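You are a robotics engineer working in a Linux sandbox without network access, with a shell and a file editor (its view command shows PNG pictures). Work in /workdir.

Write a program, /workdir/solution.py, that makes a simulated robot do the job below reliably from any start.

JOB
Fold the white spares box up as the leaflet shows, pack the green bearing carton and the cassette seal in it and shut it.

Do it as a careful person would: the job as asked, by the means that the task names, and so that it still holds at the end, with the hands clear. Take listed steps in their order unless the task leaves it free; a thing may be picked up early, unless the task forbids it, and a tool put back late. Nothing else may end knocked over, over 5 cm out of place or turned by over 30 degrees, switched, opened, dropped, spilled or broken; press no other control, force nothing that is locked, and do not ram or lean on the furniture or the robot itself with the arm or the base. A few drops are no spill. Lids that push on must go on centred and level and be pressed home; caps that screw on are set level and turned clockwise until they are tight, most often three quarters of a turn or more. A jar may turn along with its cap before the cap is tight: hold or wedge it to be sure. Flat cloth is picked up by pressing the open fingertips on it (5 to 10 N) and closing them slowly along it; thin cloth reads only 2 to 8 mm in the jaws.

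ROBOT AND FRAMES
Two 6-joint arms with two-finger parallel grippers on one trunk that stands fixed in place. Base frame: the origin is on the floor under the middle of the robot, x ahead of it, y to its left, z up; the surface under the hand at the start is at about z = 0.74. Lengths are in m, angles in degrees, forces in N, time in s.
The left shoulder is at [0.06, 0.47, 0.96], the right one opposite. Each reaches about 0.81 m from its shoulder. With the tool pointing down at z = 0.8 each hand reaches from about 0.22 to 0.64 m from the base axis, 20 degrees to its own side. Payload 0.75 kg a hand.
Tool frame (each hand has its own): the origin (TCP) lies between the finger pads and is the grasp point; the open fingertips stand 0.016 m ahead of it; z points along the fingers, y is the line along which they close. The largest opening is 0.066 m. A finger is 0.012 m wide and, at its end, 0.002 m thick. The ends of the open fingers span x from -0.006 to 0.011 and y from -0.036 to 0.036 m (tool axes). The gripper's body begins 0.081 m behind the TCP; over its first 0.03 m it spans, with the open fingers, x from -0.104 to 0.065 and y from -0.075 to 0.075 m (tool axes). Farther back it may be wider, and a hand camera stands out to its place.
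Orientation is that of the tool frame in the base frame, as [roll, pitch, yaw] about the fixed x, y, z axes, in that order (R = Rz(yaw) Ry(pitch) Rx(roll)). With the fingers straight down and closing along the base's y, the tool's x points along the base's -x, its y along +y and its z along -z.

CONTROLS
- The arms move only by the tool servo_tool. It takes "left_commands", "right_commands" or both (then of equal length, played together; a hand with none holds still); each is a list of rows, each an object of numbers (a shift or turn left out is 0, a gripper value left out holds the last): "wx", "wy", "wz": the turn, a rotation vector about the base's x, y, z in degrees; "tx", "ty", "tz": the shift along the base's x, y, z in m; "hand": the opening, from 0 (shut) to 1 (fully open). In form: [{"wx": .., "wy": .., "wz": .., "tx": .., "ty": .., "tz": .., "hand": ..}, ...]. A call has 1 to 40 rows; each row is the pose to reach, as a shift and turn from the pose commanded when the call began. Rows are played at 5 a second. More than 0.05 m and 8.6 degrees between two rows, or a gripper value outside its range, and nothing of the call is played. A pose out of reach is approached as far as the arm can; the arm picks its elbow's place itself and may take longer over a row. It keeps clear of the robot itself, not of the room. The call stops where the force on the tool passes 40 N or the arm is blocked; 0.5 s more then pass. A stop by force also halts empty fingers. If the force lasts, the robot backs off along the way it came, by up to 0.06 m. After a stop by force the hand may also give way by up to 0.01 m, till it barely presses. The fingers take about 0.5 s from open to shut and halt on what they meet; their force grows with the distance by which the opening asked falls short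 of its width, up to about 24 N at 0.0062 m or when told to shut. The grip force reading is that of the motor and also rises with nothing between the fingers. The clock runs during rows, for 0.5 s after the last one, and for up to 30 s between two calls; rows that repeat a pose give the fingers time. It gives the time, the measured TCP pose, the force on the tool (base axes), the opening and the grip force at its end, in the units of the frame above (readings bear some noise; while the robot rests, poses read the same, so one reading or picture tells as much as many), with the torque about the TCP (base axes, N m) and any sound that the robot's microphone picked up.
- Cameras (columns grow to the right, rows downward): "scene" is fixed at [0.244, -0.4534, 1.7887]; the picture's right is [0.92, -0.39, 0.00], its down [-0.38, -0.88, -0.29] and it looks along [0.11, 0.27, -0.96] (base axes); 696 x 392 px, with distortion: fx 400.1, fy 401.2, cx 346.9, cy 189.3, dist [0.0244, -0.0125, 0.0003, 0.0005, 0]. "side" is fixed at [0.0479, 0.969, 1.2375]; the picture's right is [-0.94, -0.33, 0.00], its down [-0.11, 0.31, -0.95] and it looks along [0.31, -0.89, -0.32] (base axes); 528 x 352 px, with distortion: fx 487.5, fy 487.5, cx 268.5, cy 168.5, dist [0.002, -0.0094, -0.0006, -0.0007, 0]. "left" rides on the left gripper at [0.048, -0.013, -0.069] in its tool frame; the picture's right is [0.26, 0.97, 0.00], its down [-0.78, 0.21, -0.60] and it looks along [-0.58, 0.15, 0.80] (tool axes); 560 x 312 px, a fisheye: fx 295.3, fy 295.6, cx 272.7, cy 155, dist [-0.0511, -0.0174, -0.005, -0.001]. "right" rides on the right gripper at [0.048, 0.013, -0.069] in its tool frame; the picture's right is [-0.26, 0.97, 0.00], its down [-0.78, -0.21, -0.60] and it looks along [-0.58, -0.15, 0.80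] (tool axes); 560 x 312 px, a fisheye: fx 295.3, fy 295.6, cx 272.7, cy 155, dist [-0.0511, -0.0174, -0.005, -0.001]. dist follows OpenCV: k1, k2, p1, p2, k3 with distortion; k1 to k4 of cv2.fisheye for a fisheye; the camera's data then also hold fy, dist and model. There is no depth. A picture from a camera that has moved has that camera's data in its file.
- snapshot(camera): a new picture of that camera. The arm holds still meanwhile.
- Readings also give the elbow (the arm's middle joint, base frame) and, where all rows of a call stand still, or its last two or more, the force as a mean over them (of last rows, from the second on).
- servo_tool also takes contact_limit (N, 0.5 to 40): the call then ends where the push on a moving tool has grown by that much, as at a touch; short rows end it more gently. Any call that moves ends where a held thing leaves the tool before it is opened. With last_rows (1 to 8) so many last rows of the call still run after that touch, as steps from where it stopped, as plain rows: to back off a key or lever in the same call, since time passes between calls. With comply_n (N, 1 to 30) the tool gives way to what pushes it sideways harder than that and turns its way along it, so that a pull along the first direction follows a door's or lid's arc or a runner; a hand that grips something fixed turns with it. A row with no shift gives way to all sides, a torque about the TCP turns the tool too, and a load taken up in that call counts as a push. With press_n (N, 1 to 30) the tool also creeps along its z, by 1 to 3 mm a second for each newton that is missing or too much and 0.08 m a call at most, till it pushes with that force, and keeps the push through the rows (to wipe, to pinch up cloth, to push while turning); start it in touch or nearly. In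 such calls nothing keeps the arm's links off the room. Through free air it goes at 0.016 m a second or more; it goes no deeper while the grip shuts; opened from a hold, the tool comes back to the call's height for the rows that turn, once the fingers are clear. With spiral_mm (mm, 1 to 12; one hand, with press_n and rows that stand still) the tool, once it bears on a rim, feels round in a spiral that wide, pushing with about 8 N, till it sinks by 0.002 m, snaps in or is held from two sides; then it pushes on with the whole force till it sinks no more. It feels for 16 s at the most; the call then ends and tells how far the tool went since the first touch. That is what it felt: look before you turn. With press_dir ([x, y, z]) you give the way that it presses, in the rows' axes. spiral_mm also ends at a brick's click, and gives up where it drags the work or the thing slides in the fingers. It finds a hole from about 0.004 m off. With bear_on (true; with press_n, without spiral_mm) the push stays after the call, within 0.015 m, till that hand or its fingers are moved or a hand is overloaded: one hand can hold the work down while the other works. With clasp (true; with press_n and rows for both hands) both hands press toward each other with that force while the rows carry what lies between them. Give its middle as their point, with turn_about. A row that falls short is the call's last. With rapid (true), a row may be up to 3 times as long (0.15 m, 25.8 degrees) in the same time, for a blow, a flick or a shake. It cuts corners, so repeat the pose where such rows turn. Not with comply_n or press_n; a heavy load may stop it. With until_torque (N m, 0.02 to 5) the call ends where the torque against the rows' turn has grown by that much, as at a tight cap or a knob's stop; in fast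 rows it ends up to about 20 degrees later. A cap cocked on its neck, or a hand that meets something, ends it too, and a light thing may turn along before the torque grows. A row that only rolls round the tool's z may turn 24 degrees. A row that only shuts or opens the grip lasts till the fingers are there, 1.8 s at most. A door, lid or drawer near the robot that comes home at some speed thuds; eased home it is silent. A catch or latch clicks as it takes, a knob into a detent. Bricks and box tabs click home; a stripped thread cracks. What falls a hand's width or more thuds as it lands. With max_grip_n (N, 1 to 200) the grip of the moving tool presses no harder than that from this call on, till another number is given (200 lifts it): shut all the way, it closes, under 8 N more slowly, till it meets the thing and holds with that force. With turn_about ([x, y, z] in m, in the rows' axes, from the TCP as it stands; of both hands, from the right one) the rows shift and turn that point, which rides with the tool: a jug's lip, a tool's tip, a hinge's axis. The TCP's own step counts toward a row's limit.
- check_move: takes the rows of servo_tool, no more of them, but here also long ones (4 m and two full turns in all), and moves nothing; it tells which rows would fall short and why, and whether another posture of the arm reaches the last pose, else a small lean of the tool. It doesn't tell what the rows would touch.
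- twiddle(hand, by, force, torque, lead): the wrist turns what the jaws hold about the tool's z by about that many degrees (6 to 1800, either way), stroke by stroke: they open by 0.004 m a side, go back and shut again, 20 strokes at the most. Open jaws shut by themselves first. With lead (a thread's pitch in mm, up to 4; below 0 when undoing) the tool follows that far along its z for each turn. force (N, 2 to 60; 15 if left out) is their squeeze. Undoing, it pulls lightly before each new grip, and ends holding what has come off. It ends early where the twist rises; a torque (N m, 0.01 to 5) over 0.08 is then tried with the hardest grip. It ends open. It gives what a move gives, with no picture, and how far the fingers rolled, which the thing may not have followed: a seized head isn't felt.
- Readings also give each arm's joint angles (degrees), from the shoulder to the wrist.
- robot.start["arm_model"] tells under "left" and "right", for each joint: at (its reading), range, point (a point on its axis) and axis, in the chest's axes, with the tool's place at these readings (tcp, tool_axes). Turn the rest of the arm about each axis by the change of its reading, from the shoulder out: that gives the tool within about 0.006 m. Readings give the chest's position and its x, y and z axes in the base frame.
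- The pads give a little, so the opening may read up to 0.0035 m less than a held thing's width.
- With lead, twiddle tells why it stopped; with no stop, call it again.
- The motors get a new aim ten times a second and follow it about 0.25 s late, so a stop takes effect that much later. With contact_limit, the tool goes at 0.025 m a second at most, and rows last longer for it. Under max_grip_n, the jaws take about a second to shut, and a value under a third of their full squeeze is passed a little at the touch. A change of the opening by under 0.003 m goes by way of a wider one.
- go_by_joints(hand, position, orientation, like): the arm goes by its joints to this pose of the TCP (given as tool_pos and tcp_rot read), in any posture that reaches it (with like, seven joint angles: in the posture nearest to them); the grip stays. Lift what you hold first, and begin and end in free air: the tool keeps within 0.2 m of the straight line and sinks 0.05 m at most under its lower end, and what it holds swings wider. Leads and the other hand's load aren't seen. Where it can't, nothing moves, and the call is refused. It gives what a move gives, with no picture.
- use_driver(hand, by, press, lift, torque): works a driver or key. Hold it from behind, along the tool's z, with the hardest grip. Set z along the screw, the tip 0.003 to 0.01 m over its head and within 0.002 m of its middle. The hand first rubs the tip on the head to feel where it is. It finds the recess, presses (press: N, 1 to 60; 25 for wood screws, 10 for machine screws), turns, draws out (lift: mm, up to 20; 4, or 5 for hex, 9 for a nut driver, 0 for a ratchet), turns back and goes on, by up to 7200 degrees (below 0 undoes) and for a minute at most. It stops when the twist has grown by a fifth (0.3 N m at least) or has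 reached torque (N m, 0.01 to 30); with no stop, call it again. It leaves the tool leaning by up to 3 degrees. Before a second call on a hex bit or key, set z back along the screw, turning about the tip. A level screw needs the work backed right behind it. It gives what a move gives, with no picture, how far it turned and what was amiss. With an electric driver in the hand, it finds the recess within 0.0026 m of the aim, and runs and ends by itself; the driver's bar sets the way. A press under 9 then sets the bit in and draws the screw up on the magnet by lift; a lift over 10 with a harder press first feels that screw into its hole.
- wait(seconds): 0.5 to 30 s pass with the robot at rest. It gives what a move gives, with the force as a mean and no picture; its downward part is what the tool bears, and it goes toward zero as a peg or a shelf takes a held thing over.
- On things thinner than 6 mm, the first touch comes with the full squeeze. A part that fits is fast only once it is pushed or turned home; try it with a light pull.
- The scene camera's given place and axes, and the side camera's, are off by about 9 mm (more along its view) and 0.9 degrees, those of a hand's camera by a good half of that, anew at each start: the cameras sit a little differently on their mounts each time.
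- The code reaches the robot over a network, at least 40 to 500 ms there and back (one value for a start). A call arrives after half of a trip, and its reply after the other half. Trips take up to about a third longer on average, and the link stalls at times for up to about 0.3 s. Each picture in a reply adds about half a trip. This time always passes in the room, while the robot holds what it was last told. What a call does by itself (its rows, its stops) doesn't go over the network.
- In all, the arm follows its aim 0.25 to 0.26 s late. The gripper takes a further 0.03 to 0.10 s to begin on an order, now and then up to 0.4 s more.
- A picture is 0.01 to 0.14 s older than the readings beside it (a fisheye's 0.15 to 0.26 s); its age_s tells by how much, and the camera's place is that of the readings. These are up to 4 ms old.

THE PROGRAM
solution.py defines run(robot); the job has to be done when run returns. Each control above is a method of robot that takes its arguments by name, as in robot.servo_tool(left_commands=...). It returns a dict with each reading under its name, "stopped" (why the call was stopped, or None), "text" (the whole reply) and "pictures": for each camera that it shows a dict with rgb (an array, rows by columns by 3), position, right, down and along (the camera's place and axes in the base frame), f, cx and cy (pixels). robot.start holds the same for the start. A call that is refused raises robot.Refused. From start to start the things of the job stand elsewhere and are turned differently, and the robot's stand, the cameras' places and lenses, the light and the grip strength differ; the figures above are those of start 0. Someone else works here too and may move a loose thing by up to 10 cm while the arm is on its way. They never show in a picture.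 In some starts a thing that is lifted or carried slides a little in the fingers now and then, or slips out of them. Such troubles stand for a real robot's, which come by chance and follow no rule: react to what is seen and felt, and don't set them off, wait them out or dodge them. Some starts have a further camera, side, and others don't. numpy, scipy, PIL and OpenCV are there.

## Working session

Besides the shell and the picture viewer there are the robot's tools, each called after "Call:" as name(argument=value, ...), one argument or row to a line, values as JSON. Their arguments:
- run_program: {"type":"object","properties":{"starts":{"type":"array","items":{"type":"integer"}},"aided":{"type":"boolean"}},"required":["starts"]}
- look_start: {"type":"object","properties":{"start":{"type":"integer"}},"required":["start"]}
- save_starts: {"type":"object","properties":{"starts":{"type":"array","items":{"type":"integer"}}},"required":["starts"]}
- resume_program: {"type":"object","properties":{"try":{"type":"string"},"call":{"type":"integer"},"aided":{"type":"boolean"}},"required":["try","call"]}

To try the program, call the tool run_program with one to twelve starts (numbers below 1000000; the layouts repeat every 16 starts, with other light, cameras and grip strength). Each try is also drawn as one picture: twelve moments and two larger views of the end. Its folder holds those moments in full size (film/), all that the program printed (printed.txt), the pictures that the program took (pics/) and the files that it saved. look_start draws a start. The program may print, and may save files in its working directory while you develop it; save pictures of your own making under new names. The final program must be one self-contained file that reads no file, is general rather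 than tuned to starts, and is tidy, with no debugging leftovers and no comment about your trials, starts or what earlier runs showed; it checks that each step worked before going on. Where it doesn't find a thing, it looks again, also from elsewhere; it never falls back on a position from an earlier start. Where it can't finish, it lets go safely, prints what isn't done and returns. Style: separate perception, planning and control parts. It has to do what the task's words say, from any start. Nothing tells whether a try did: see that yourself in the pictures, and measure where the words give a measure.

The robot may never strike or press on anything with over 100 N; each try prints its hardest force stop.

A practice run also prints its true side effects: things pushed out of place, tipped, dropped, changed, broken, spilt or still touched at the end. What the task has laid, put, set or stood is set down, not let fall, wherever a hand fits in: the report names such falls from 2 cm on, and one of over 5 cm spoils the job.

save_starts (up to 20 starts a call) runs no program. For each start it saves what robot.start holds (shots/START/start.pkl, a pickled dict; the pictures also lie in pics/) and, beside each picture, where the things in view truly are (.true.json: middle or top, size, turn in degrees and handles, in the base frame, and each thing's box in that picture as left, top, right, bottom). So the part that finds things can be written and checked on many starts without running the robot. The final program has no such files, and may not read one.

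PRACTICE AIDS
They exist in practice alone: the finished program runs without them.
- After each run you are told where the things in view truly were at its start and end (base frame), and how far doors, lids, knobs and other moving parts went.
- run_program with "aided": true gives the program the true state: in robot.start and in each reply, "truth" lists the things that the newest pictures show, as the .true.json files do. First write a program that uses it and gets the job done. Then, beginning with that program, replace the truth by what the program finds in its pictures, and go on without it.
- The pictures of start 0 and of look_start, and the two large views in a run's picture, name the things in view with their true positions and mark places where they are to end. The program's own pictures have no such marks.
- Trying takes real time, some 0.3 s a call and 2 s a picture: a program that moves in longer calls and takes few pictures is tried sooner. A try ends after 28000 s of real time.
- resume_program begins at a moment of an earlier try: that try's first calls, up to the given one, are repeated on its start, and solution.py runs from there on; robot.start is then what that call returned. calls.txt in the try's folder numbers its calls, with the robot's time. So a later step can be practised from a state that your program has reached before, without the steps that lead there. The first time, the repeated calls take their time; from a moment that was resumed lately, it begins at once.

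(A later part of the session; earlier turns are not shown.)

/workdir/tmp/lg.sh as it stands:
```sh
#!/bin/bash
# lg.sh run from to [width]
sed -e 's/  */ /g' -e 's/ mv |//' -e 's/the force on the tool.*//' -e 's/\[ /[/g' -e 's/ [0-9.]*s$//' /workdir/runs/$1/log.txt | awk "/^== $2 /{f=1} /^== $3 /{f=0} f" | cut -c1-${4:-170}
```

```bash
cd /workdir && f(){ tmp/lg.sh 060_start$1 $2 $3 200 | sed -e 's/ box \[[^]]*\]//' -e 's/~[0-9.]*//g' -e 's/ \[[34][0-9][0-9] -[0-9]* 74[0-9] -*[0-9]* [0-9]\]//' -e 's/; the commanded.*//' ; }; for s in 33 35 37 39 41 42 44 46 36 32 40; do echo -n "$s: rolls $(f $s 9 10 | grep -c ' r \[-[12][0-9] -[1-6][0-9] [0-9]\] .* w0') | "; done; echo; for s in 33 46; do echo "--- $s"; grep -n "^==\|setback" runs/060_start$s/log.txt | cut -c1-90; done; f 44 9 10 | tail -14 | cut -c1-130
```

```text
33: rolls 1 | 35: rolls 2 | 37: rolls 3 | 39: rolls 1 | 41: rolls 1 | 42: rolls 1 | 44: rolls 3 | 46: rolls 2 | 36: rolls 1 | 32: rolls 1 | 40: rolls 1 | 
--- 33
5:== 0 crease the near side: call 18 t=53.90
38:== 1 crease the far side: call 108 t=276.60
47:== 2 raise the far side: call 138 t=360.10
55:== 3 raise the near side: call 155 t=418.50
62:== 4 fold in the far back ear: call 173 t=469.40
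75:== 5 fold in the near back ear: call 209 t=566.50
83:== 6 fold in the far front ear: call 232 t=637.90
91:== 7 fold in the near front ear: call 256 t=713.40
98:== 8 raise the front wall: call 277 t=782.20
108:== 9 roll the inner wall over until its tabs click: call 298 t=836.10
133:== 10 crease the lid: call 347 t=973.70
144:== 11 raise the back wall: call 377 t=1050.30
152:== 12 fold in the far wing: call 401 t=1126.40
164:== 13 fold in the near wing: call 439 t=1239.20
175:== 14 fold in the flap: call 473 t=1336.70
184:== 15 pack the bearing carton: call 498 t=1425.00
196:== 16 pack the cassette seal: call 516 t=1468.10
207:== 17 shut the lid: call 533 t=1505.20
232:setback: the right hand finds no posture with enough room
259:setback: the right hand finds no posture with enough room
266:setback: the right hand finds no posture with enough room
273:setback: the right hand finds no posture with enough room
292:setback: stopped in row 5 (left hand): the force on the tool passed its limit at 47 N 
--- 46
5:== 0 crease the near side: call 18 t=51.10
28:== 1 crease the far side: call 88 t=220.90
37:setback: stopped in row 3 (left hand): the force on the tool passed its limit at 40 N (
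46:setback: stopped in row 4 (left hand): the force on the tool passed its limit at 40 N (
55:setback: stopped in row 4 (left hand): the force on the tool passed its limit at 40 N (
68:== 2 raise the far side: call 220 t=554.60
79:== 3 raise the near side: call 251 t=639.40
83:setback: stopped in row 3 (right hand): the held thing left the tool; the commanded pos
90:setback: stopped in row 3 (right hand): the held thing left the tool; the commanded pos
100:== 4 fold in the far back ear: call 296 t=791.50
112:== 5 fold in the near back ear: call 329 t=878.90
119:== 6 fold in the far front ear: call 349 t=942.80
128:== 7 fold in the near front ear: call 375 t=1024.70
136:== 8 raise the front wall: call 400 t=1108.00
152:== 9 roll the inner wall over until its tabs click: call 439 t=1208.90
185:== 10 crease the lid: call 507 t=1376.70
201:== 11 raise the back wall: call 545 t=1475.90
208:== 12 fold in the far wing: call 569 t=1549.80
219:== 13 fold in the near wing: call 604 t=1652.00
231:== 14 fold in the flap: call 637 t=1763.10
239:== 15 pack the bearing carton: call 662 t=1843.70
252:== 16 pack the cassette seal: call 680 t=1882.60
263:== 17 shut the lid: call 697 t=1920.90
 336 l [-15 85 49] e[-0.1 -0.4 1.8] F[5 -9 -2] w48 far=80 ffe=88 front=85 inner=66 near=83 nfe=89 rim=30
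 337 l [-18 95 14] e[-2.8 7.8 -12.8] F[1 -4 6] w52 far=87 front=88 inner=104 near=87 rim=39
 338 l [-20 98 7] e[-5.4 -1.1 -6.6] F[-5 14 3] w8 front=90 inner=120 rim=59
 342 est s0.99/113 r0.85/34 err [2.3 4.1 0.6] rim=68T60 inner=111T119 ffe=82T90 nfe=84T90
 347 r [85 96 56] e[-0. -0.6 -0.1] F[-2 1 17] w0
 348 r [85 96 56] e[0. -1. -0.2] F[-5 0 25] w0
 349 r [85 96 56] e[0.1 -1.2 -0.3] F[1 6 30] w0 inner=118 rim=61
 350 r [85 95 56] e[0.2 -1.5 -0.4] F[-2 4 34] w0
 351 l [-23 98 7] e[-11.5 -5.7 -7.1] F[-4 9 1] w9 inner=113 rim=67
 352 l [-23 97 7] e[-11.5 -5.7 -7.1] F[-4 8 1] w9 inner=107 rim=73
 ! 353 ['heard: click, click']
 353 l [-23 97 7] e[-11.5 -5.7 -7.2] F[-3 8 1] w9 fw=1 inner=101 rim=79
 354 l [-12 105 7] e[-0.5 2.3 -6.8] F[-4 7 0] w50 far=89 inner=96 near=89 rim=83
 358 est s0.93/246 err [-2.2 2.9 1.1] front=89(0.95)
```

```bash
cd /workdir && f(){ tmp/lg.sh 060_start$1 $2 $3 200 | sed -e 's/ box \[[^]]*\]//' -e 's/~[0-9.]*//g'  -e 's/; the commanded.*//' ; }; f 33 17 99 | sed -n '14,100p' | grep -v "by scene\|option\|front_stop" | sed -e 's/ F\[[^]]*\]//g' -e 's/ \[3[0-9][0-9] -[0-9]* 74[0-9] [0-9]* [0-9]\]//' | cut -c1-140 | head -70
```

```text
 566 l [0 82 67] e[0. 1.6 -2. ] w47 | r [0 -85 58] e[0.4 5.8 0.7] w52 back=87 flap=91 lid=86
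 567 l [-1 89 61] e[-1.4 2.2 -0.3] w60 | r [1 -85 58] e[0.6 5.7 0.8] w52
 568 l [-1 89 40] e[-0.9 2.2 -3.6] w60 | r [1 -85 58] e[0.8 5.7 0.9] w52 flap=86 lid=94
 570 l [-1 90 39] e[-0.8 2.8 -5. ] w60
 576 est s0.75/262 err [-0.2 -2.9 0.5] back=79(0.65)T88 lid=81(0.65) flap=50(0.92)
 578 est s0.75/260 r0.66/59 err [-0.4 -2.5 0.5] back=79(0.65)T88 lid=80(0.65) flap=50(0.83)
 580 est s0.75/260 r0.67/93 err [-0.5 -2.3 0.5] back=80(0.65)T88 lid=79(0.66) flap=51(0.72)
 choose side_grip right failed -12
setback: the right hand finds no posture with enough room
 582 est s0.75/263 err [-0.4 -3.1 0.4] back=80T88
 585 est s0.69/225 l0.65/68 err [-0.4 -3.8 0.3] front=83T89 back=80T88 lid=79T94 flap=50T85 nw=94T88
 588 l [0 132 31] e[-0.2 -0.4 1.4] w60
 591 est s0.68/221 r0.62/60 err [-0.5 -3.8 0.4] front=83T89 back=80T88 lid=79T94 flap=50T85 fbe=84T89
 593 r [-1 -85 41] e[-1.4 -2.5 -2.3] w52
 599 est s0.53/198 l0.72/60 err [1.2 -10.4 0.3] front=82T89 lid=56(0.33)T94 flap=49T85 fbe=84T89 nw=94T88
 601 l [0 60 162] e[-0.6 0.9 -1.8] w58 | r [3 -79 45] e[1.7 4.6 2.1] w52
 602 l [2 73 122] e[1.5 -0.3 1.2] w56 | r [4 -78 46] e[2.4 5.2 3.3] w52
 603 l [1 70 106] e[0.7 -2.2 3.8] w49 | r [3 -74 49] e[1.7 9.6 5.4] w52
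 604 l [0 66 94] e[-0.6 -3.6 2.9] w42 | r [3 -69 50] e[1.8 14.5 6.7] w52
 605 l [-1 70 81] e[-1.5 -1.3 1.9] w42 | r [3 -69 50] e[1.9 14.7 6.9] w52
 606 l [-2 73 68] e[-1.8 -0.9 1.3] w44 | r [3 -69 50] e[1.9 14.8 7.1] w52
 607 l [2 81 66] e[1.8 0.9 -2.7] w48 | r [4 -77 49] e[2.3 6.4 5.7] w52
 608 l [0 85 63] e[0.1 -1.2 2.1] w59 | r [4 -77 49] e[2.4 6.4 5.8] w52
 609 l [1 80 59] e[1.2 -6.9 15.3] w59 | r [4 -77 49] e[2.6 6.3 6. ] w52 flap=84
 611 l [1 81 58] e[1.1 -6.4 14.7] w58
 617 est s0.71/269 err [4.2 -17.4 0.1] back=96(0.63)T88 lid=68(0.63) flap=77(0.88)
 619 est s0.71/268 r0.57/88 err [4. -17. 0.2] back=96(0.67)T88 lid=67(0.68) flap=78(0.88)
 621 est s0.71/269 r0.38/61 err [3.9 -16.9 0.2] back=96(0.58)T88 lid=67(0.59) flap=76(0.77)
 choose side_grip right failed -13
setback: the right hand finds no posture with enough room
 623 est s0.71/269 err [3.8 -17. 0.2] back=96T88
 choose side_grip right failed -13
setback: the right hand finds no posture with enough room
 624 est s0.72/269 err [3.9 -17. 0.2] back=95T88
 choose side_grip right failed -14
setback: the right hand finds no posture with enough room
 625 est s0.71/269 err [3.7 -16.4 0.3] back=95T88
 628 est s0.64/221 l0.23/61 err [3.6 -16.1 0.3] front=84T90 rim=82T88 back=95T88 lid=67T94 flap=75T84 nw=94T88
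 631 l [2 127 41] e[2.1 -5.4 10.8] w60
 634 est s0.58/245 r0.26/85 err [4.1 -11.7 2.7] front=85T90 rim=82T88 back=94T88 lid=67T94 flap=75T85 nw=94T88
 636 r [-4 -81 49] e[-4.5 3.5 -2. ] w52
 642 est s0.67/204 l0.68/90 err [4.1 -14.1 0.8] rim=82T88 lid=80(0.47)T94 flap=76T85 nw=95T88
 644 l [-1 82 70] e[-0.9 1.2 -3.7] w53 | r [4 -86 52] e[-0. -3.1 1.2] w52
 645 l [1 69 108] e[1.4 -0.1 -2.5] w48 | r [4 -86 53] e[0.5 -2.8 1.8] w52
 646 l [0 73 101] e[-0. 0.4 -1.3] w48 | r [6 -86 54] e[1.7 -2.7 2.9] w52
 647 l [-1 68 90] e[-0.7 -1.2 -0.6] w42 | r [6 -81 55] e[1.7 2.1 4.2] w52
 648 l [-1 68 82] e[-1. -3.5 2.9] w42 | r [6 -81 55] e[1.9 2.3 4.5] w52
 649 l [0 73 64] e[-0.2 -1.2 -2.8] w44 | r [6 -80 55] e[1.7 2.6 4.6] w52
 650 l [1 82 64] e[0.9 1.3 -5.1] w48 | r [7 -86 54] e[3.4 -3.6 3.5] w52
 651 l [1 84 64] e[0.5 -2.8 3.1] w59 | r [7 -86 54] e[3.4 -3.6 3.5] w52
 652 l [2 79 65] e[1.7 -8.5 21.5] w60 | r [7 -87 54] e[3.4 -3.8 3.5] w52
 ! 653 stopped in row 5 (left hand): 
setback: stopped in row 5 (left hand): 
 654 l [2 80 65] e[0.3 0.8 -0.1] w66
 656 r [7 -87 54] e[-0.5 -0.4 -0.4] w66
 660 est s0.71/284 err [4. -15.1 -0.3] back=94(0.64)T88 lid=71(0.64) flap=77(0.89)
 662 est s0.65/311 r0.69/112 err [3.8 -15.1 -0.3] back=95(0.60)T88 lid=79(0.60) flap=83(0.94)
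 665 est s0.73/318 r0.39/71 err [4. -15.1 -0.3] back=94(0.56)T88 lid=73(0.58) flap=80(0.70)
The box is folded, packed and shut.
END call 666 t 1812.1 {'front': 85, 'rim': 82, 'inner': 97, 'back': 94, 'lid': 73, 'flap': 80, 'far': 89, 'ffe': 90, 'fbe': 85, 'fw': 93, 'n
```

```bash
cd /workdir && f(){ tmp/lg.sh 060_start$1 $2 $3 200 | sed -e 's/ box \[[^]]*\]//' -e 's/~[0-9.]*//g'  -e 's/; the commanded.*//' ; }; f 46 1 4 | grep -v "by scene\|option\|^setback" | cut -c1-150; sed -n 272,306p dev/e_plan.py
```

```text
== 1 crease the far side: call 88 t=220.90
 91 est s1.00/301 l0.80/89 err [-1. -0.1 -0.7]
 97 est s0.99/269 r1.00/51 err [-1.1 -0.3 -0.7]
 100 l [-70 175 9] e[1.1 -2.2 4.3] F[-4 7 16] w0 | r [2 -124 3] e[1.5 1.4 0.8] F[-1 -1 16] w0 front=-0 [405 -220 741 -14 0]
 105 est s1.00/328 err [-1. -0.2 -0.2]
 108 est s1.00/230 r0.79/33 err [-0.8 -0. -0.2]
 111 r [109 91 3] e[-2.1 -1.1 0.3] F[-2 0 22] w0 far=0 [432 -237 742 -17 0]
 116 est s1.00/220 l0.87/157 err [-1.7 -0.7 -0.1]
 ! 124 stopped in row 3 (left hand): 
 125 l [-129 73 26] e[-0.1 0.2 -0.1] F[2 -6 -2] w66 [432 -237 742 -17 0]
 127 r [109 92 6] e[-0.1 2.3 1.8] F[-5 -2 3] w16 [429 -240 741 -17 0]
 132 est s1.00/328 err [-1.6 -0.1 -0.4] far=0(0.97) near=16(0.97)T17
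 134 est s1.00/328 r0.81/134 err [-1.9 0. -0.4] far=0(0.84) near=16(0.97)T17
 138 est s0.99/226 r0.96/27 err [-1.8 0. -0.3]
 144 r [107 91 3] e[0.1 -1.7 0.1] F[2 4 26] w0 [429 -241 742 -17 0]
 149 est s1.00/219 l0.89/157 err [-1.8 -0.3 -0.3]
 ! 154 stopped in row 4 (left hand): 
 155 l [-121 71 26] e[-0.1 0.2 -0.2] F[2 -6 -1] w66 [429 -241 742 -17 0]
 157 r [106 93 6] e[-0.4 1.9 1.6] F[11 6 -2] w16 [426 -244 741 -17 0]
 162 est s1.00/328 err [-1.9 -0.4 -0.6] far=0(0.97) near=16(0.97)T17
 164 est s1.00/328 r0.81/131 err [-2.2 -0.9 -0.6] far=1(0.84) near=16(0.97)T17
 168 est s1.00/237 r1.00/14 err [-2.2 -0.9 -0.5]
 171 r [112 71 3] e[0.6 0.5 0.5] F[-7 -3 22] w0 [425 -245 742 -17 0]
 176 est s0.99/226 l0.76/120 err [-2.3 -1.1 -0.5]
 ! 182 stopped in row 4 (left hand): 
 183 l [-124 72 26] e[-0.1 0.2 -0.2] F[1 -5 -1] w66 [425 -245 741 -17 0]
 185 r [112 70 4] e[0.3 -0.2 -0. ] F[1 0 0] w16 [423 -246 741 -17 0]
 190 est s1.00/328 err [-1.8 -1. -0.5] far=0(0.97) near=16(0.97)T17
 192 est s1.00/328 r0.81/134 err [-1.8 -0.9 -0.5] far=0(0.84) near=16(0.97)T17
 196 est s1.00/238 r1.00/15 err [-1.7 -0.9 -0.5]
 199 r [111 72 3] e[0.2 1.7 0.3] F[1 0 25] w0 [423 -246 742 -17 0]
 204 est s0.99/227 l0.79/119 err [-1.7 -1. -0.5]
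 208 l [-101 78 87] e[-3.8 -1.3 -1.7] F[1 -6 -7] w66 back=4 far=12 near=28 [425 -246 762 -17 12]
 210 l [-98 82 86] e[-0.6 1.9 -2.5] F[1 -2 2] w66 far=14 front=3 near=22 [425 -248 764 -17 14]
 212 l [-126 83 25] e[4.5 4.1 1.1] F[3 -10 -6] w65 back=0 far=20 front=1 [427 -249 741 -18 0]
 217 est s1.00/327 err [-2.4 -1. 0.3] far=-6(0.97) near=20(0.97)T22
 219 est s1.00/327 r0.79/114 err [-2.2 -1. 0.2] far=20(0.83) near=10(0.97)T22
== 2 raise the far side: call 220 t=554.60
 223 est s1.00/299 l0.83/76 err [-2. -1. 0.2] near=13T22
 228 est s1.00/262 r0.98/54 err [-2.1 -1. 0.3] near=15T22
 231 l [-70 177 8] e[1.5 -0.1 3.1] F[-4 7 14] w0 | r [2 -123 4] e[2.5 1.6 0.8] F[1 0 15] w0 [427 -249 741 -18 0]
 236 est s1.00/327 err [-1.8 -0.9 0.2]
 239 est s1.00/218 r1.00/66 err [-1.7 -0.9 0.2]
 242 r [120 0 3] e[-3.1 0.4 -0.8] F[-10 -3 7] w48 far=22 [435 -231 741 -19 0]
 243 r [115 1 30] e[-1.8 1. 0.9] F[11 5 0] w8 far=67 [438 -232 741 -18 0]
 246 r [97 -2 33] e[-0.5 -2.3 -3.6] F[-9 -4 2] w3 far=88 [434 -233 742 -19 1]
 247 r [98 -1 34] e[0.8 -0.8 -2.3] F[-4 -3 0] w30 far=82 [434 -233 741 -19 0]
 250 est s1.00/315 err [-2.5 -1.1 -0.5] far=84(0.97)T82 ffe=-0(0.85) fbe=-1(0.85)T-1
== 3 raise the near side: call 251 t=639.40
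 254 est s1.00/262 r0.91/79 err [-2.6 -1.1 -0.5]
 257 r [-119 -42 4] e[3.5 -1.5 -0.4] F[6 2 2] w48 [431 -232 741 -19 0]
 ! 258 stopped in row 3 (right hand): the held thing left the tool
 259 r [-123 -41 5] e[-0.1 -1. 0.2] F[-2 -1 0] w58 near=21 [432 -232 741 -20 0]
 262 est s1.00/315 err [-2.4 -1.3 0.2] near=20(0.97)T21 nfe=0(0.89) nbe=-0(0.90)T0
 264 est s1.00/314 r0.77/176 err [-2.5 -1. 0.2] near=19(0.96)T21 nfe=0(0.89) nbe=0(0.85)T0
 268 est s1.00/263 r0.91/78 err [-2.6 -1.2 0.2]
 272 r [-121 -44 4] e[2.4 -4. 0. ] F[5 2 3] w49 [430 -231 741 -20 0]
 ! 273 stopped in row 3 (right hand): the held thing left the tool
 274 r [-123 -43 5] e[0.3 1. 0.2] F[2 2 0] w58 [431 -231 741 -20 0]
 277 est s1.00/314 err [-2.7 -1.2 0.1] near=20(0.97)T21 nfe=0(0.89) nbe=0(0.89)T0
 279 est s1.00/314 r0.77/174 err [-2.4 -1.2 0.1] near=20(0.97)T21 nfe=1(0.89) nbe=0(0.88)T0
 283 est s1.00/266 r0.89/62 err [-2.4 -1.1 0.1]
 285 r [-120 0 4] e[3.3 -0. -0. ] F[4 4 1] w48 [429 -230 741 -19 0]
 286 r [-112 3 33] e[5.2 2.6 3.3] F[1 0 -2] w6 near=73 [426 -228 741 -20 0]
 291 r [-98 0 35] e[-0.3 -0.3 -1.8] F[5 3 -3] w2 near=90 nbe=-12 nfe=-12 [429 -232 742 -20 0]
 292 r [-98 0 36] e[-0.2 0.2 -1. ] F[4 3 -3] w30 near=88 [429 -232 742 -20 0]
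 295 est s0.98/314 err [-2.3 -0.6 -0. ] near=88(0.89)T88 nfe=-10(0.85) nbe=-18(0.46)T-12
        inward, angles, options = s * self.axes()[:, 0], np.linspace(0, angle, 8), []
        R, t = self.tracker.frames()["near" if s > 0 else "far"]
        edge = R @ [-s * 0.1465, along / 1000, 0] + t
        raised = edge[2] > TABLE_Z + 0.009
        grasp, toward = edge + 0.015 * inward * raised + (TABLE_Z + 0.003 * raised - edge[2]) * EZ, 90 - 90 * s
        for yaw, tilt, roll, last in product((90, -90), (40, 34, 28) if raised else (8, 14), range(-40, 41, 8), (0, 10, 20)):
            ways = []
            for a in angles:
                R = self.lean(toward + yaw, tilt + last * a / angle, toward, roll)
                middle = FULL_OPEN / 2 * across(R, inward) + 0.0048 * abs(R[2, 0]) * EZ
                ways.append(Way(swung(grasp, (pivot, -axis), a) + middle, R, FULL_OPEN,
                                None if raised else turn(-axis, a) @ (7 * inward + 1.5 * EZ)))
            options.append((abs(roll) / 10 + abs(tilt - 40 * raised) / 3 + last / 6, ways, in_free_air(ways[::7])))
        ways = self.choose(hand, options)
        outside = ways[0].by(-(0.026 if raised else 0.009) * inward, push=None)
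        return [outside.by(0.02 * EZ), outside, *ways]

    def side_fold(self, side, most):
        """The jaws close on a side as its edge comes up, and then lean over with it until it is folded to `most`."""
        bearing, rest, options = 0 if side == "far" else 180, self.tracker.angle(side), []
        out, depth = self.axes() @ rot_z(bearing) @ EX, np.clip(50 * np.sin(rest * RAD) - 2.5, 8, 15)

        def edge(along, angle):
            return self.at(0, along, 1.4 + 50 * np.sin(angle * RAD)) + (96.5 + 50 * np.cos(angle * RAD)) * out / 1000

        stages = [(angle, 0) for angle in np.linspace(min(rest, 80), 88, 8)[[0, *range(8)]]] + [(a, a - 88) for a in np.linspace(94, most, 7)]
        for yaw, roll, along in product((90, -90), range(-30, 31, 10), (0, -40, 40)):
            upright = self.lean(bearing + yaw, 0, bearing, roll)
            ways = [Way(edge(along, rest) + depth / 1000 * upright[:, 2] - 0.024 * across(upright, out), upright, FULL_OPEN, -3 * EZ)]
            for (angle, tilt), squeeze in zip(stages, [-6, 0, 3] + [7] * 13):
                R, width = self.lean(bearing + yaw, tilt, bearing, roll), depth / np.tan((angle - tilt) * RAD) + 1
                ways.append(Way(edge(along, angle) + (depth * R[:, 2] - width / 2 * across(R, out)) / 1000, R,
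                                np.clip(width - squeeze, 0, 66) / 1000))
            options.append((abs(roll) / 3 + abs(along) / 40, ways, in_free_air(ways[i] for i in (0, 9, 11, 13, 15, 16))))
        ways = self.choose("right", options)
```

```bash
cd /workdir; wc -l dev/*.py; cat dev/f_task.py
```

```text
   190 dev/a_geom.py
   114 dev/b_box.py
   119 dev/base.py
    48 dev/boxm.py
     6 dev/build.py
   530 dev/c_percept.py
  1983 dev/core.py
   171 dev/d_control.py
   166 dev/dbg.py
   521 dev/e_plan.py
   457 dev/f_task.py
    55 dev/fake.py
    21 dev/tools.py
  4381 total
# ======================================================================================
# Looking and reaching, as all steps share them
# ======================================================================================

class Cell:
    """The robot at its table."""

    def __init__(self, robot):
        self.arms = {hand: Arm(hand, robot.start) for hand in HANDS}
        self.tracker = Tracker(self.arms)
        self.motion = Motion(robot, self.arms, self.tracker)
        self.plan = Handgrips(self.arms, self.tracker)
        self.carton = Item("bearing carton", 0.056, 0.020, square=True)
        self.seal = Item("cassette seal", 0.053, 0.016, square=False)
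        self.tray = None

    def picture(self, name):
        return self.tracker.take_in(name, self.motion.call("snapshot", camera=name)["pictures"][name])

    def expect(self, sigma, **angles):
        for crease, angle in angles.items():
            self.tracker.expect(crease, angle, sigma)

    def travel(self, hand, way, tolerance=None):
        self.motion.go(tolerance=tolerance, **{hand: self.plan.route(hand, way)})

    def let_go(self, *hands, by=0.03 * EZ):
        """Take the load off where the fingertips now are, and draw them away."""
        tips = {hand: self.motion.pose(hand)[0] for hand in hands}
        self.motion.move(speed=0.06, free=hands, **{hand: [Way(tip + 0.1 * by, push=np.zeros(3)), Way(tip + by)]
                                                    for hand, tip in tips.items()})

    def draw_back(self):
        """After a setback: open the jaws, and draw the fingers out of whatever they are in."""
        for hand, arm in self.arms.items():
            tip, R = self.motion.pose(hand)
            if self.plan.room_at(hand, Way(tip, R, arm.width)) < 8:
                with suppress(Setback):
                    self.motion.move(**{hand: [Way(tip, R, min(arm.width + 0.016, FULL_OPEN), np.zeros(3), pause=0.6)]})
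                    self.let_go(hand, by=0.01 * EZ - 0.05 * R[:, 2])

    def park(self):
        """Take both hands out of the scene camera's way, the one with more room first."""
        def room(hand):
            return self.plan.room_at(hand, Way(*self.motion.pose(hand), self.arms[hand].width))

        for number in range(4):
            try:
                for hand in sorted(HANDS, key=room, reverse=number % 2 == 0):
                    if np.linalg.norm(self.motion.pose(hand)[0] - self.plan.park(hand).tip) > 0.03:
                        self.travel(hand, self.plan.park(hand))
                return
            except Setback:
                self.draw_back()
        raise GiveUp("the hands cannot get clear")

    def furnish(self, but=None):
        """Tell the planner where the tray and the items are, but for the item to be taken."""
        things = [item.block() for item in (self.carton, self.seal) if item.place is not None and item is not but]
        self.plan.furnish(self.tray, things + [self.tray] * (self.tray is not None and but is None))

    def calibrate(self):
        """Find the blank, and by it the errors of the arms and cameras; say whether all views agree."""
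        tracker, plan, shares = self.tracker, self.plan, []
        self.motion.go(**{hand: [plan.park(hand)] for hand in HANDS})
        tracker.reset()
        camera = self.picture("scene")
        if tracker.find_blank(camera) < 0.6:
            return False
        self.tray = find_tray(camera)
        self.furnish()
        for hand, views in (("right", [((0, -120), 20, 0.30), ((0, 0), 85, 0.24), ((60, -140), -25, 0.20)]),
                            ("left", [((0, 60), -55, 0.30), ((-30, 80), -110, 0.22), ((50, 120), -10, 0.20)])):
            for number, (spot, yaw, distance) in enumerate(views):
                self.travel(hand, plan.view(hand, plan.at(*spot, 0), distance, range(yaw - 40, yaw + 41, 20),
                                            lambda sight: 8 * sight[2] + abs(wrap(bearing_of(sight) - yaw)) / 60))
                camera = self.picture(hand)
                tracker.fit_fingers(camera)
                shares.append(share(tracker.fit_box([camera], 0.04 if number == 0 else 0.023)))
            self.park()
        place, camera = tracker.x[PLACE], self.picture("scene")
        tracker.estimate([camera], {})
        self.tray = find_tray(camera)
        self.note_items(camera)
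        return min(shares) > 0.45 and np.linalg.norm((tracker.x[PLACE] - place)[:2]) < 0.004

    def note_items(self, camera):
        for item in (self.carton, self.seal):
            item.find(camera, self.plan.work_limits)
        self.furnish()

    def survey(self, doubts):
        """With the hands clear, find the box and the creases in `doubts` {crease: (least, intended, most)}."""
        tracker, sights = self.tracker, []
        self.park()
        tracker.loosen(0.008, 3, 2)
        scene, crease = self.picture("scene"), next(iter(doubts), None)
        edges = tracker.estimate([scene], doubts)
        self.note_items(scene)
        while len(sights) < 2 and (share(edges, crease) < 0.55 or crease and tracker.spread(crease)[0] > 1.2):
            with suppress(Setback):
                self.travel("right", self.plan.view_of(crease or "floor", sights))
            camera = self.picture("right")
            sights.append(camera.axes[:, 2])
            edges = tracker.estimate([scene, camera], doubts)
        self.park()
        if share(edges) < 0.35:
            raise GiveUp("the box is not to be seen")

    def peek(self, hand, doubts=None, item=None):
        """Check through the scene's and a hand's camera that nothing has moved, and find where that hand is."""
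        tracker, place = self.tracker, self.tracker.x[PLACE]
        tracker.loosen(0.002, 0.6, 0.5)
        cameras = [self.picture("scene"), self.picture(hand)]
        edges = tracker.estimate(cameras, doubts or {})
        if share(edges) < 0.35 or (np.abs(tracker.x[PLACE] - place) > (0.016, 0.016, 5)).any():
            raise Setback("the box is not where it was")
        if item and not item.find(cameras[1], self.plan.work_limits, 0.025):
            raise Setback(f"the {item.name} is not where it was")

    def approach(self, hand, planner, **checks):
        """Go to where a plan begins, looking again on the way; return the rest of the plan as it is then."""
        first = planner()[0]
        higher = first.by(max(TABLE_Z + 0.075 - first.tip[2], 0) * EZ * ("item" not in checks))
        self.travel(hand, max(higher, first, key=lambda way: min(self.plan.room_at(hand, way), 8)))
        self.peek(hand, **checks)
        first, *ways = planner()
        self.travel(hand, first, 0.002)
        return ways

    def hold(self, hand, spots, force, others=(), states=()):
        """Press the box down on one of the spots."""
        self.motion.move(speed=0.05, **{hand: self.approach(hand, lambda: self.plan.pin(hand, spots, force, others, states))})
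        self.motion.ease(hand)

    def catch_edge(self, hand, outside, ways, down=7, speed=0.05):
        """Slide a fingertip along the table against a flat edge and lift that a little by friction. Return the
        waypoints, shifted to where the edge is felt, or None if the finger has slid over it."""
        motion, inward = self.motion, unit(ways[0].tip - outside.tip)
        motion.move(speed=0.04, **{hand: [Way(outside.tip - 0.001 * EZ, push=-down * EZ)]})
        drop = min(motion.pose(hand)[0][2] - outside.tip[2], 0.004) * EZ
        motion.move(speed=0.02, **{hand: [Way(ways[0].tip + drop, push=down * (0.6 * inward - EZ)),
                                          Way(push=ways[0].push * [1, 1, 0] + inward - down * EZ)]})
        shift = motion.pose(hand)[0] - ways[0].tip
        if shift @ inward < 0.01:
            ways = [way.by(shift + max(-0.002 - shift @ inward, 0) * inward) for way in ways]
            motion.move(speed=speed, **{hand: ways[:3]})
            if (motion.pose(hand)[0] - ways[2].tip) @ inward < 0.012:
                return ways
        self.let_go(hand, by=0.015 * EZ)
        return None

    def lift_edge(self, hand, planner):
        """Get a finger under or against an edge, and lift it the first stretch; return all waypoints."""
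        for _ in range(7):
            outside, *ways = self.approach(hand, planner)
            if ways[0].push is None:
                self.motion.go(speed=0.05, tolerance=0.0015, **{hand: [outside]})
                self.motion.move(speed=0.05, **{hand: ways[:3]})
            else:
                ways = self.catch_edge(hand, outside, ways)
            if ways:
                return [outside, *ways]
        raise Setback("the fingertip slides over the edge")

    def take_side(self, planner):
        """Grip a side wall with the right hand; return the waypoints that carry it."""
        astride, *ways = self.approach("right", planner)
        self.motion.move(speed=0.08, right=[astride, ways[0].by(width=0.012, push=-2 * EZ), Way(width=0.0, pause=0.5)])
        return ways

    def leave_side(self):
        self.motion.move(right=[Way(width=0.03, push=np.zeros(3), pause=0.3)])
        self.let_go("right", by=0.055 * EZ)

    def find_item(self, item):
        """Look for an item with the left hand's camera: where it was last seen, then from place to place."""
        plan = self.plan
        spots = [] if item.place is None else [item.place[:2]]
        spots += [] if self.tray is None else [self.tray[0][:2]]
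        for spot in spots + [plan.at(0, 30, 0)[:2], (0.38, 0.12), (0.55, 0.12), (0.45, 0.28)]:
            with suppress(Setback):
                self.travel("left", plan.view("left", np.array([*spot, TABLE_Z]), 0.3, range(-90, 31, 20)))
                if item.find(self.picture("left"), plan.work_limits):
                    return
        raise GiveUp(f"the {item.name} is not to be found")


# ======================================================================================
# The job
# ======================================================================================

Step = namedtuple("Step", "name station action doubts measure wanted least")


class Job(Cell):
    """The leaflet's steps. Each is checked in pictures, and done again where it falls short."""

    def steps(self):
        angle, sprung = self.tracker.angle, {"back": (15, 37, 55), "lid": (8, 20, 40)}
        rolled = {"front": (46, 51, 55), "rim": (0, 34, 52), "inner": (0, 72, 80)}

        def fold(name, station, action, crease, span, wanted, least, others={}):
            return Step(name, station, lambda again: action(crease, again), lambda: {crease: span, **others},
                        lambda: angle(crease), wanted, least)

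        def pack(item, spots):
            return Step(f"pack the {item.name}", "packing", lambda again: self.pack(item, spots), dict, lambda: self.inside(item), 0, -4)

        sides, ears = ("far", "near"), ("far back ear", "near back ear", "far front ear", "near front ear")
        return [
            fold("crease the near side", "sides", self.start_side, "near", (0, 19, 40), 12, 10),
            fold("crease the far side", "sides", self.start_side, "far", (0, 20, 40), 12, 10, {"near": (5, 19, 40)}),
            *[fold(f"raise the {side} side", "sides", self.fold_side, side, (5, 87, 100), 83, 76,
                   {ear: (-20, -1, 5) for ear in ears if side in ear}) for side in sides],
            *[fold(f"fold in the {ear}", "ears", self.fold_ear, ear, (-10, 85, 110), 80, 68) for ear in ears[:2]],
            *[fold(f"fold in the {ear}", "ears", self.fold_ear, ear, (-10, 77, 110), 71, 62) for ear in ears[2:]],
            fold("raise the front wall", "ears", self.raise_front, "front", (0, 50, 70), 40, 30, {"rim": (0, 2, 20), "inner": (0, 2, 25)}),
            Step("roll the inner wall over until its tabs click", "walls", self.roll_over,
                 lambda: {"front": (80, 89.5, 95)} if self.motion.clicks else rolled, lambda: angle("front") * (self.motion.clicks > 0), 82, 80),
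            Step("crease the lid", "walls", self.start_lid, lambda: {"lid": (0, 12, 30), "back": (0, 1, 20), "flap": (0, 1, 10)},
                 lambda: angle("back") + angle("lid"), 8, 6),
            fold("raise the back wall", "walls", self.raise_back, "back", (0, 36, 60), 27, 20, {"lid": (0, 20, 50), "flap": (0, 2, 20)}),
            *[fold(f"fold in the {wing}", station, self.fold_wing, wing, (0, 89, 110), 85, 80, sprung)
              for wing, station in (("far wing", "wing"), ("near wing", "packing"))],
            fold("fold in the flap", "packing", self.fold_flap, "flap", (0, 52, 80), 42, 30, sprung),
            pack(self.carton, [(15, -15), (20, -8), (25, 0), (30, 15), (36, 35)]),
            pack(self.seal, [(-18, 48), (-30, 45), (-36, 35), (-36, 10), (36, 45)]),
            Step("shut the lid", "packing", self.shut, lambda: {"lid": (15, 94, 98), "back": (35, 88, 95), "flap": (0, 86, 100)},
                 lambda: angle("back") + angle("lid"), 165, 165)]

    def attempt(self, action, doubts=dict):
        try:
            action()
        except Setback as setback:
            print(f"setback: {setback}")
            self.draw_back()
        self.survey(doubts())

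    def carry_out(self, step):
        for again in range(5):
            if step.measure() >= (step.wanted if again < 2 else step.least):
                return
            goal = self.plan.station(step.station)
            for _ in range(3):
                if (np.abs(self.tracker.x[PLACE] - goal) > (0.014, 0.014, 5)).any():
                    self.attempt(lambda: self.move_box(goal))
            self.attempt(lambda: step.action(again), step.doubts)
        if step.measure() < step.least:
            raise GiveUp(f"five tries were not enough to {step.name}")

    def run(self):
        to_do = self.steps()
        try:
            for _ in range(3):
                with suppress(Setback):
                    if self.calibrate():
                        break
            else:
                raise GiveUp("the flat blank is not to be seen clearly")
            while to_do:
                self.carry_out(to_do[0])
                to_do.pop(0)
            print("The box is folded, packed and shut.")
        except (GiveUp, Setback, self.motion.robot.Refused) as reason:
            print(f"Stopped: {reason}. Not done: {'; '.join(step.name for step in to_do)}.")
            with suppress(GiveUp, self.motion.robot.Refused):
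                self.draw_back()
                self.park()

    def move_box(self, goal):
        """Slide the box to `goal`: by a side wall once one stands, before that under a fingertip of each hand."""
        plan, motion, tracker = self.plan, self.motion, self.tracker
        spots = [(s, y) for y in (-20, 20) for s, side in ((-1, "near"), (1, "far")) if tracker.angle(side) > 60]
        if spots:
            ways = self.take_side(lambda: plan.side_grip(spots, np.linspace([*tracker.x[PLACE], 0], [*goal, 0], 6)))
            motion.move(speed=0.06, spin=15, right=ways)
            tracker.forget(PLACE, goal, [0.006, 0.006, 3])
            self.leave_side()
        else:
            paths = {hand: self.approach(hand, lambda: plan.drag(hand, goal)) for hand in HANDS}
            motion.move(speed=0.05, **{hand: [ways[0], Way(push=-8 * EZ)] for hand, ways in paths.items()})
            longest = max(np.linalg.norm(ways[-1].tip - ways[0].tip) for ways in paths.values())
            motion.together(1 + longest / 0.05, **{hand: ways[1:] for hand, ways in paths.items()})
            tracker.forget(PLACE, goal, [0.006, 0.006, 3])
            self.let_go(*HANDS)

    def start_side(self, side, again):
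        """Give a side's crease its first set: pin the side and tip the rest of the blank up about it."""
        plan, motion = self.plan, self.motion
        holder, lifter, x, along, angle = ("left", "right", -111, 65, 42) if side == "near" else ("right", "left", 111, 70, 50)
        angle += 3 * min(again, 2)
        self.hold(holder, [(x, along + 20, TOP), (x, along, TOP)], 19, states=[plan.tipped(side, 0), plan.tipped(side, angle)])
        ways = self.lift_edge(lifter, lambda: plan.tip_up(side, lifter, along, angle))
        with suppress(Setback):
            motion.move(speed=0.05, **{lifter: [*ways[4:], Way(pause=6), *ways[7:2:-1]]})
        self.let_go(holder)
        below = [way.by(push=np.zeros(3)) for way in ways if way.tip[2] < motion.pose(lifter)[0][2] + 0.005]
        motion.move(speed=0.05, **{lifter: [*below[:0:-1], ways[0].by(push=np.zeros(3))]})
        self.let_go(lifter)

    def fold_side(self, side, again):
        ways = self.approach("right", lambda: self.plan.side_fold(side, 144 + min(2 * again, 3)))
        self.motion.move(speed=0.04, right=ways[:3])
        self.motion.move(speed=0.015, right=[ways[3].by(pause=0.4), *ways[4:8]])
        self.motion.move(speed=0.04, spin=20, right=[*ways[8:], Way(pause=12 + 6 * again), *ways[-2:-9:-1]])
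        self.tracker.expect(side, 87, 5)
        self.leave_side()

    def fold_ear(self, ear, again):
        plan, most = self.plan, (151 if "back" in ear else 136) + 4 * min(again, 2)
        spots = [(*spot, TOP) for spot in {"far front ear": [(-70, 190), (-60, 135), (-30, 190)],
                                           "near front ear": [(70, 192), (40, 192)]}.get(ear, [(0, 185), (-40, 185), (0, 135)])]
        self.hold("left", spots, 10, plan.ear_fold(ear, most)[1:16:3])
        ways = self.approach("right", lambda: plan.ear_fold(ear, most))
        self.motion.move(speed=0.07, right=[*ways, Way(width=0.024, pause=0.3)])
        self.tracker.expect(ear, most - 60, 8)
        self.let_go(*HANDS, by=0.05 * EZ)

    def raise_front(self, crease, again):
        """Lift the box a little by its near side, get a finger under the front's edge, and raise the front wall."""
        plan, motion, place = self.plan, self.motion, self.tracker.x[PLACE]
        spots, others = [(-1, y) for y in (30, 10, -10, -30)], plan.front_raise()[1::2]
        down, up = self.take_side(lambda: plan.side_grip(spots, [(*place, 0), (*place, 0.03 + 0.005 * again)], others))
        outside, *ways = self.approach("left", plan.front_raise)
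        motion.move(speed=0.05, right=[up.by(push=EZ)], left=[outside])
        motion.move(speed=0.05, left=ways[:1])
        motion.move(speed=0.04, left=ways[1:2], right=[down.by(push=-8 * EZ)])
        motion.move(speed=0.06, left=[*ways[2:], Way(pause=6), *ways[:2:-1]])
        self.tracker.expect(crease, 50, 8)
        self.let_go("left", by=plan.axes() @ [0, 0.02, 0.04])
        self.leave_side()

    def roll_over(self, again):
        """Roll the inner wall over, clamp the double wall and bring its tabs home."""
        plan, motion = self.plan, self.motion
        self.hold("right", [(-20, y, TOP) for y in (-20, -40, -60)], 16, plan.roll()[:2:-2])
        ways = self.approach("left", plan.roll)
        motion.clicks = 0
        for part in (ways[:-5], ways[-5:-4], [*ways[-4:], Way(width=0.0, pause=0.8)]):
            motion.move(speed=0.04, left=part)
        self.expect(2, front=90, rim=68, inner=111)
        for _ in range(3):
            if self.arms["left"].width < 0.014 and not motion.clicks:
                self.let_go("right", by=0.05 * EZ)
                self.tracker.loosen(0.004, 1)
                self.press_tabs()
        with suppress(Setback):
            motion.move(left=[Way(push=np.zeros(3)), Way(width=0.05, pause=0.3)])
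        if motion.clicks:
            self.expect(FAST / 2, front=89.5, rim=82, inner=97, far=89, near=89, **{"far front ear": 90, "near front ear": 90})
        else:
            self.expect(4, front=51, rim=34, inner=72)
        self.let_go(*HANDS, by=0.05 * EZ)

    def press_tabs(self):
        """Press on the double wall's top and ease the jaws, so that the tabs slide along the floor into their slots."""
        motion, (touch, press) = self.motion, self.approach("right", self.plan.ridge_press)
        motion.move(speed=0.05, right=[touch, press])
        for force in (14, 18, 21, 23):
            if motion.pose("right")[0][2] < touch.tip[2] - 0.012:
                return
            if np.linalg.norm(self.arms["right"].force) < 31:
                motion.move(right=[Way(push=-force * EZ)])
        for width in (4, 6, 8, 9, 10, 11, 12, 0, 9, 11, 13, 0):
            if motion.clicks < 2:
                motion.move(left=[Way(width=width / 1000, pause=0.5)])

    def hold_floor(self, planner):
        """Pin the floor with the left hand, out of the way of the right hand's plan."""
        spots, states = [(-10, 30, TOP), (-30, 40, TOP), (-40, 55, TOP)], [self.tracker.frames(), self.tracker.frames(back=91, lid=30)]
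        self.hold("left", spots, 16, planner()[::-3], states)

    def start_lid(self, again):
        self.hold_floor(self.plan.lid_start)
        ways = self.lift_edge("right", self.plan.lid_start)
        self.motion.move(speed=0.06, right=[*ways[4:], Way(pause=3 + 3 * again), *ways[-2:2:-1]])
        self.expect(5, lid=12)
        self.let_go("right", by=-0.04 * self.plan.axes()[:, 1])
        self.let_go("left", by=0.06 * EZ)

    def lead_lid(self, planner, **rests):
        """Take hold of the lid, lead it, and let it go where it comes to rest."""
        self.hold_floor(planner)
        self.motion.move(speed=0.08, right=[*self.approach("right", planner), Way(width=0.036, push=np.zeros(3), pause=0.3)])
        self.expect(5, back=37, lid=20, **rests)
        self.let_go("right", by=-0.055 * self.motion.pose("right")[1][:, 2])
        self.let_go("left", by=0.06 * EZ)

    def raise_back(self, crease, again):
        self.lead_lid(self.plan.back_raise)

    def fold_wing(self, wing, again):
        self.lead_lid(lambda: self.plan.wing_fold(wing, 158 + 2 * min(again, 2)), **{wing: 89})

    def fold_flap(self, flap, again):
        self.lead_lid(self.plan.flap_fold, flap=52)

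    def inside(self, item):
        """How far (mm) an item lies inside the part of the floor that wings and flap leave free."""
        if item.place is None or not item.handled:
            return -np.inf
        corners = self.plan.local(item.outline @ rot_z(item.place[2]).T + [*item.place[:2], 0])
        return (np.array([87, 81]) - np.abs(corners[:, :2])).min()

    def pack(self, item, spots):
        plan, motion, arm = self.plan, self.motion, self.arms["left"]

        def held():
            return -0.009 < arm.width - item.size < 0.005

        self.find_item(item)
        self.furnish(but=item)
        take, *carry, put = self.approach("left", lambda: plan.packing(item, spots), item=item)
        item.handled = True
        motion.move(speed=0.06, left=[take, Way(width=0.0, pause=0.6)])
        try:
            for part in (carry[:1], carry[1:]):
                if not held():
                    raise Setback(f"the {item.name} is not in the jaws")
                motion.move(speed=0.08, left=part)
            self.peek("left")
        except Setback:
            if held():
                motion.move(speed=0.08, left=[Way(motion.pose("left")[0] + 0.01 * EZ), carry[0].by(0.04 * EZ)])
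                self.set_down(take)
            raise
        self.set_down(put)
        item.place = put.tip * [1, 1, 0] + bearing_of(put.R[:, 1]) * EZ
        if not item.find(self.picture("left"), plan.work_limits, 0.03):
            item.place = None

    def set_down(self, way):
        self.motion.move(speed=0.05, left=[way.by(width=0.0), Way(push=-3 * EZ), Way(width=FULL_OPEN, pause=0.5)])
        self.let_go("left", by=0.07 * EZ)

    def shut(self, again):
        """The right hand swings the lid over and holds the back wall up; the left tucks the flap in and presses home."""
        plan, motion, tracker = self.plan, self.motion, self.tracker
        motion.move(speed=0.04, left=self.approach("left", lambda: plan.front_stop(plan.lid_swing([plan.park("left")])[-3:])))
        ways = self.approach("right", plan.lid_swing)
        motion.move(speed=0.05, right=ways)
        motion.settle(0.002, 2, right=ways[-1].tip)
        self.let_go("left", by=plan.axes() @ [0, 0.04, 0.01])
        tracker.expect("back", 89, 1)
        tracker.expect("lid", max(60, tracker.angle("lid")), 4)
        for way in self.approach("left", plan.tuck, doubts={"lid": (48, 60, 72)}):
            motion.move(speed=0.04, left=[way], right=[Way(push=-way.push * [1, 1, 0])])
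        motion.move(left=[Way(push=-(5 + 4 * again) * EZ, pause=8)])
        self.expect(3, back=88, lid=94, flap=86)
        self.let_go("right", by=plan.axes() @ [0, -0.03, 0.04])
        motion.call("wait", seconds=5)
        self.let_go("left", by=0.05 * EZ)


def run(robot):
    Job(robot).run()
```

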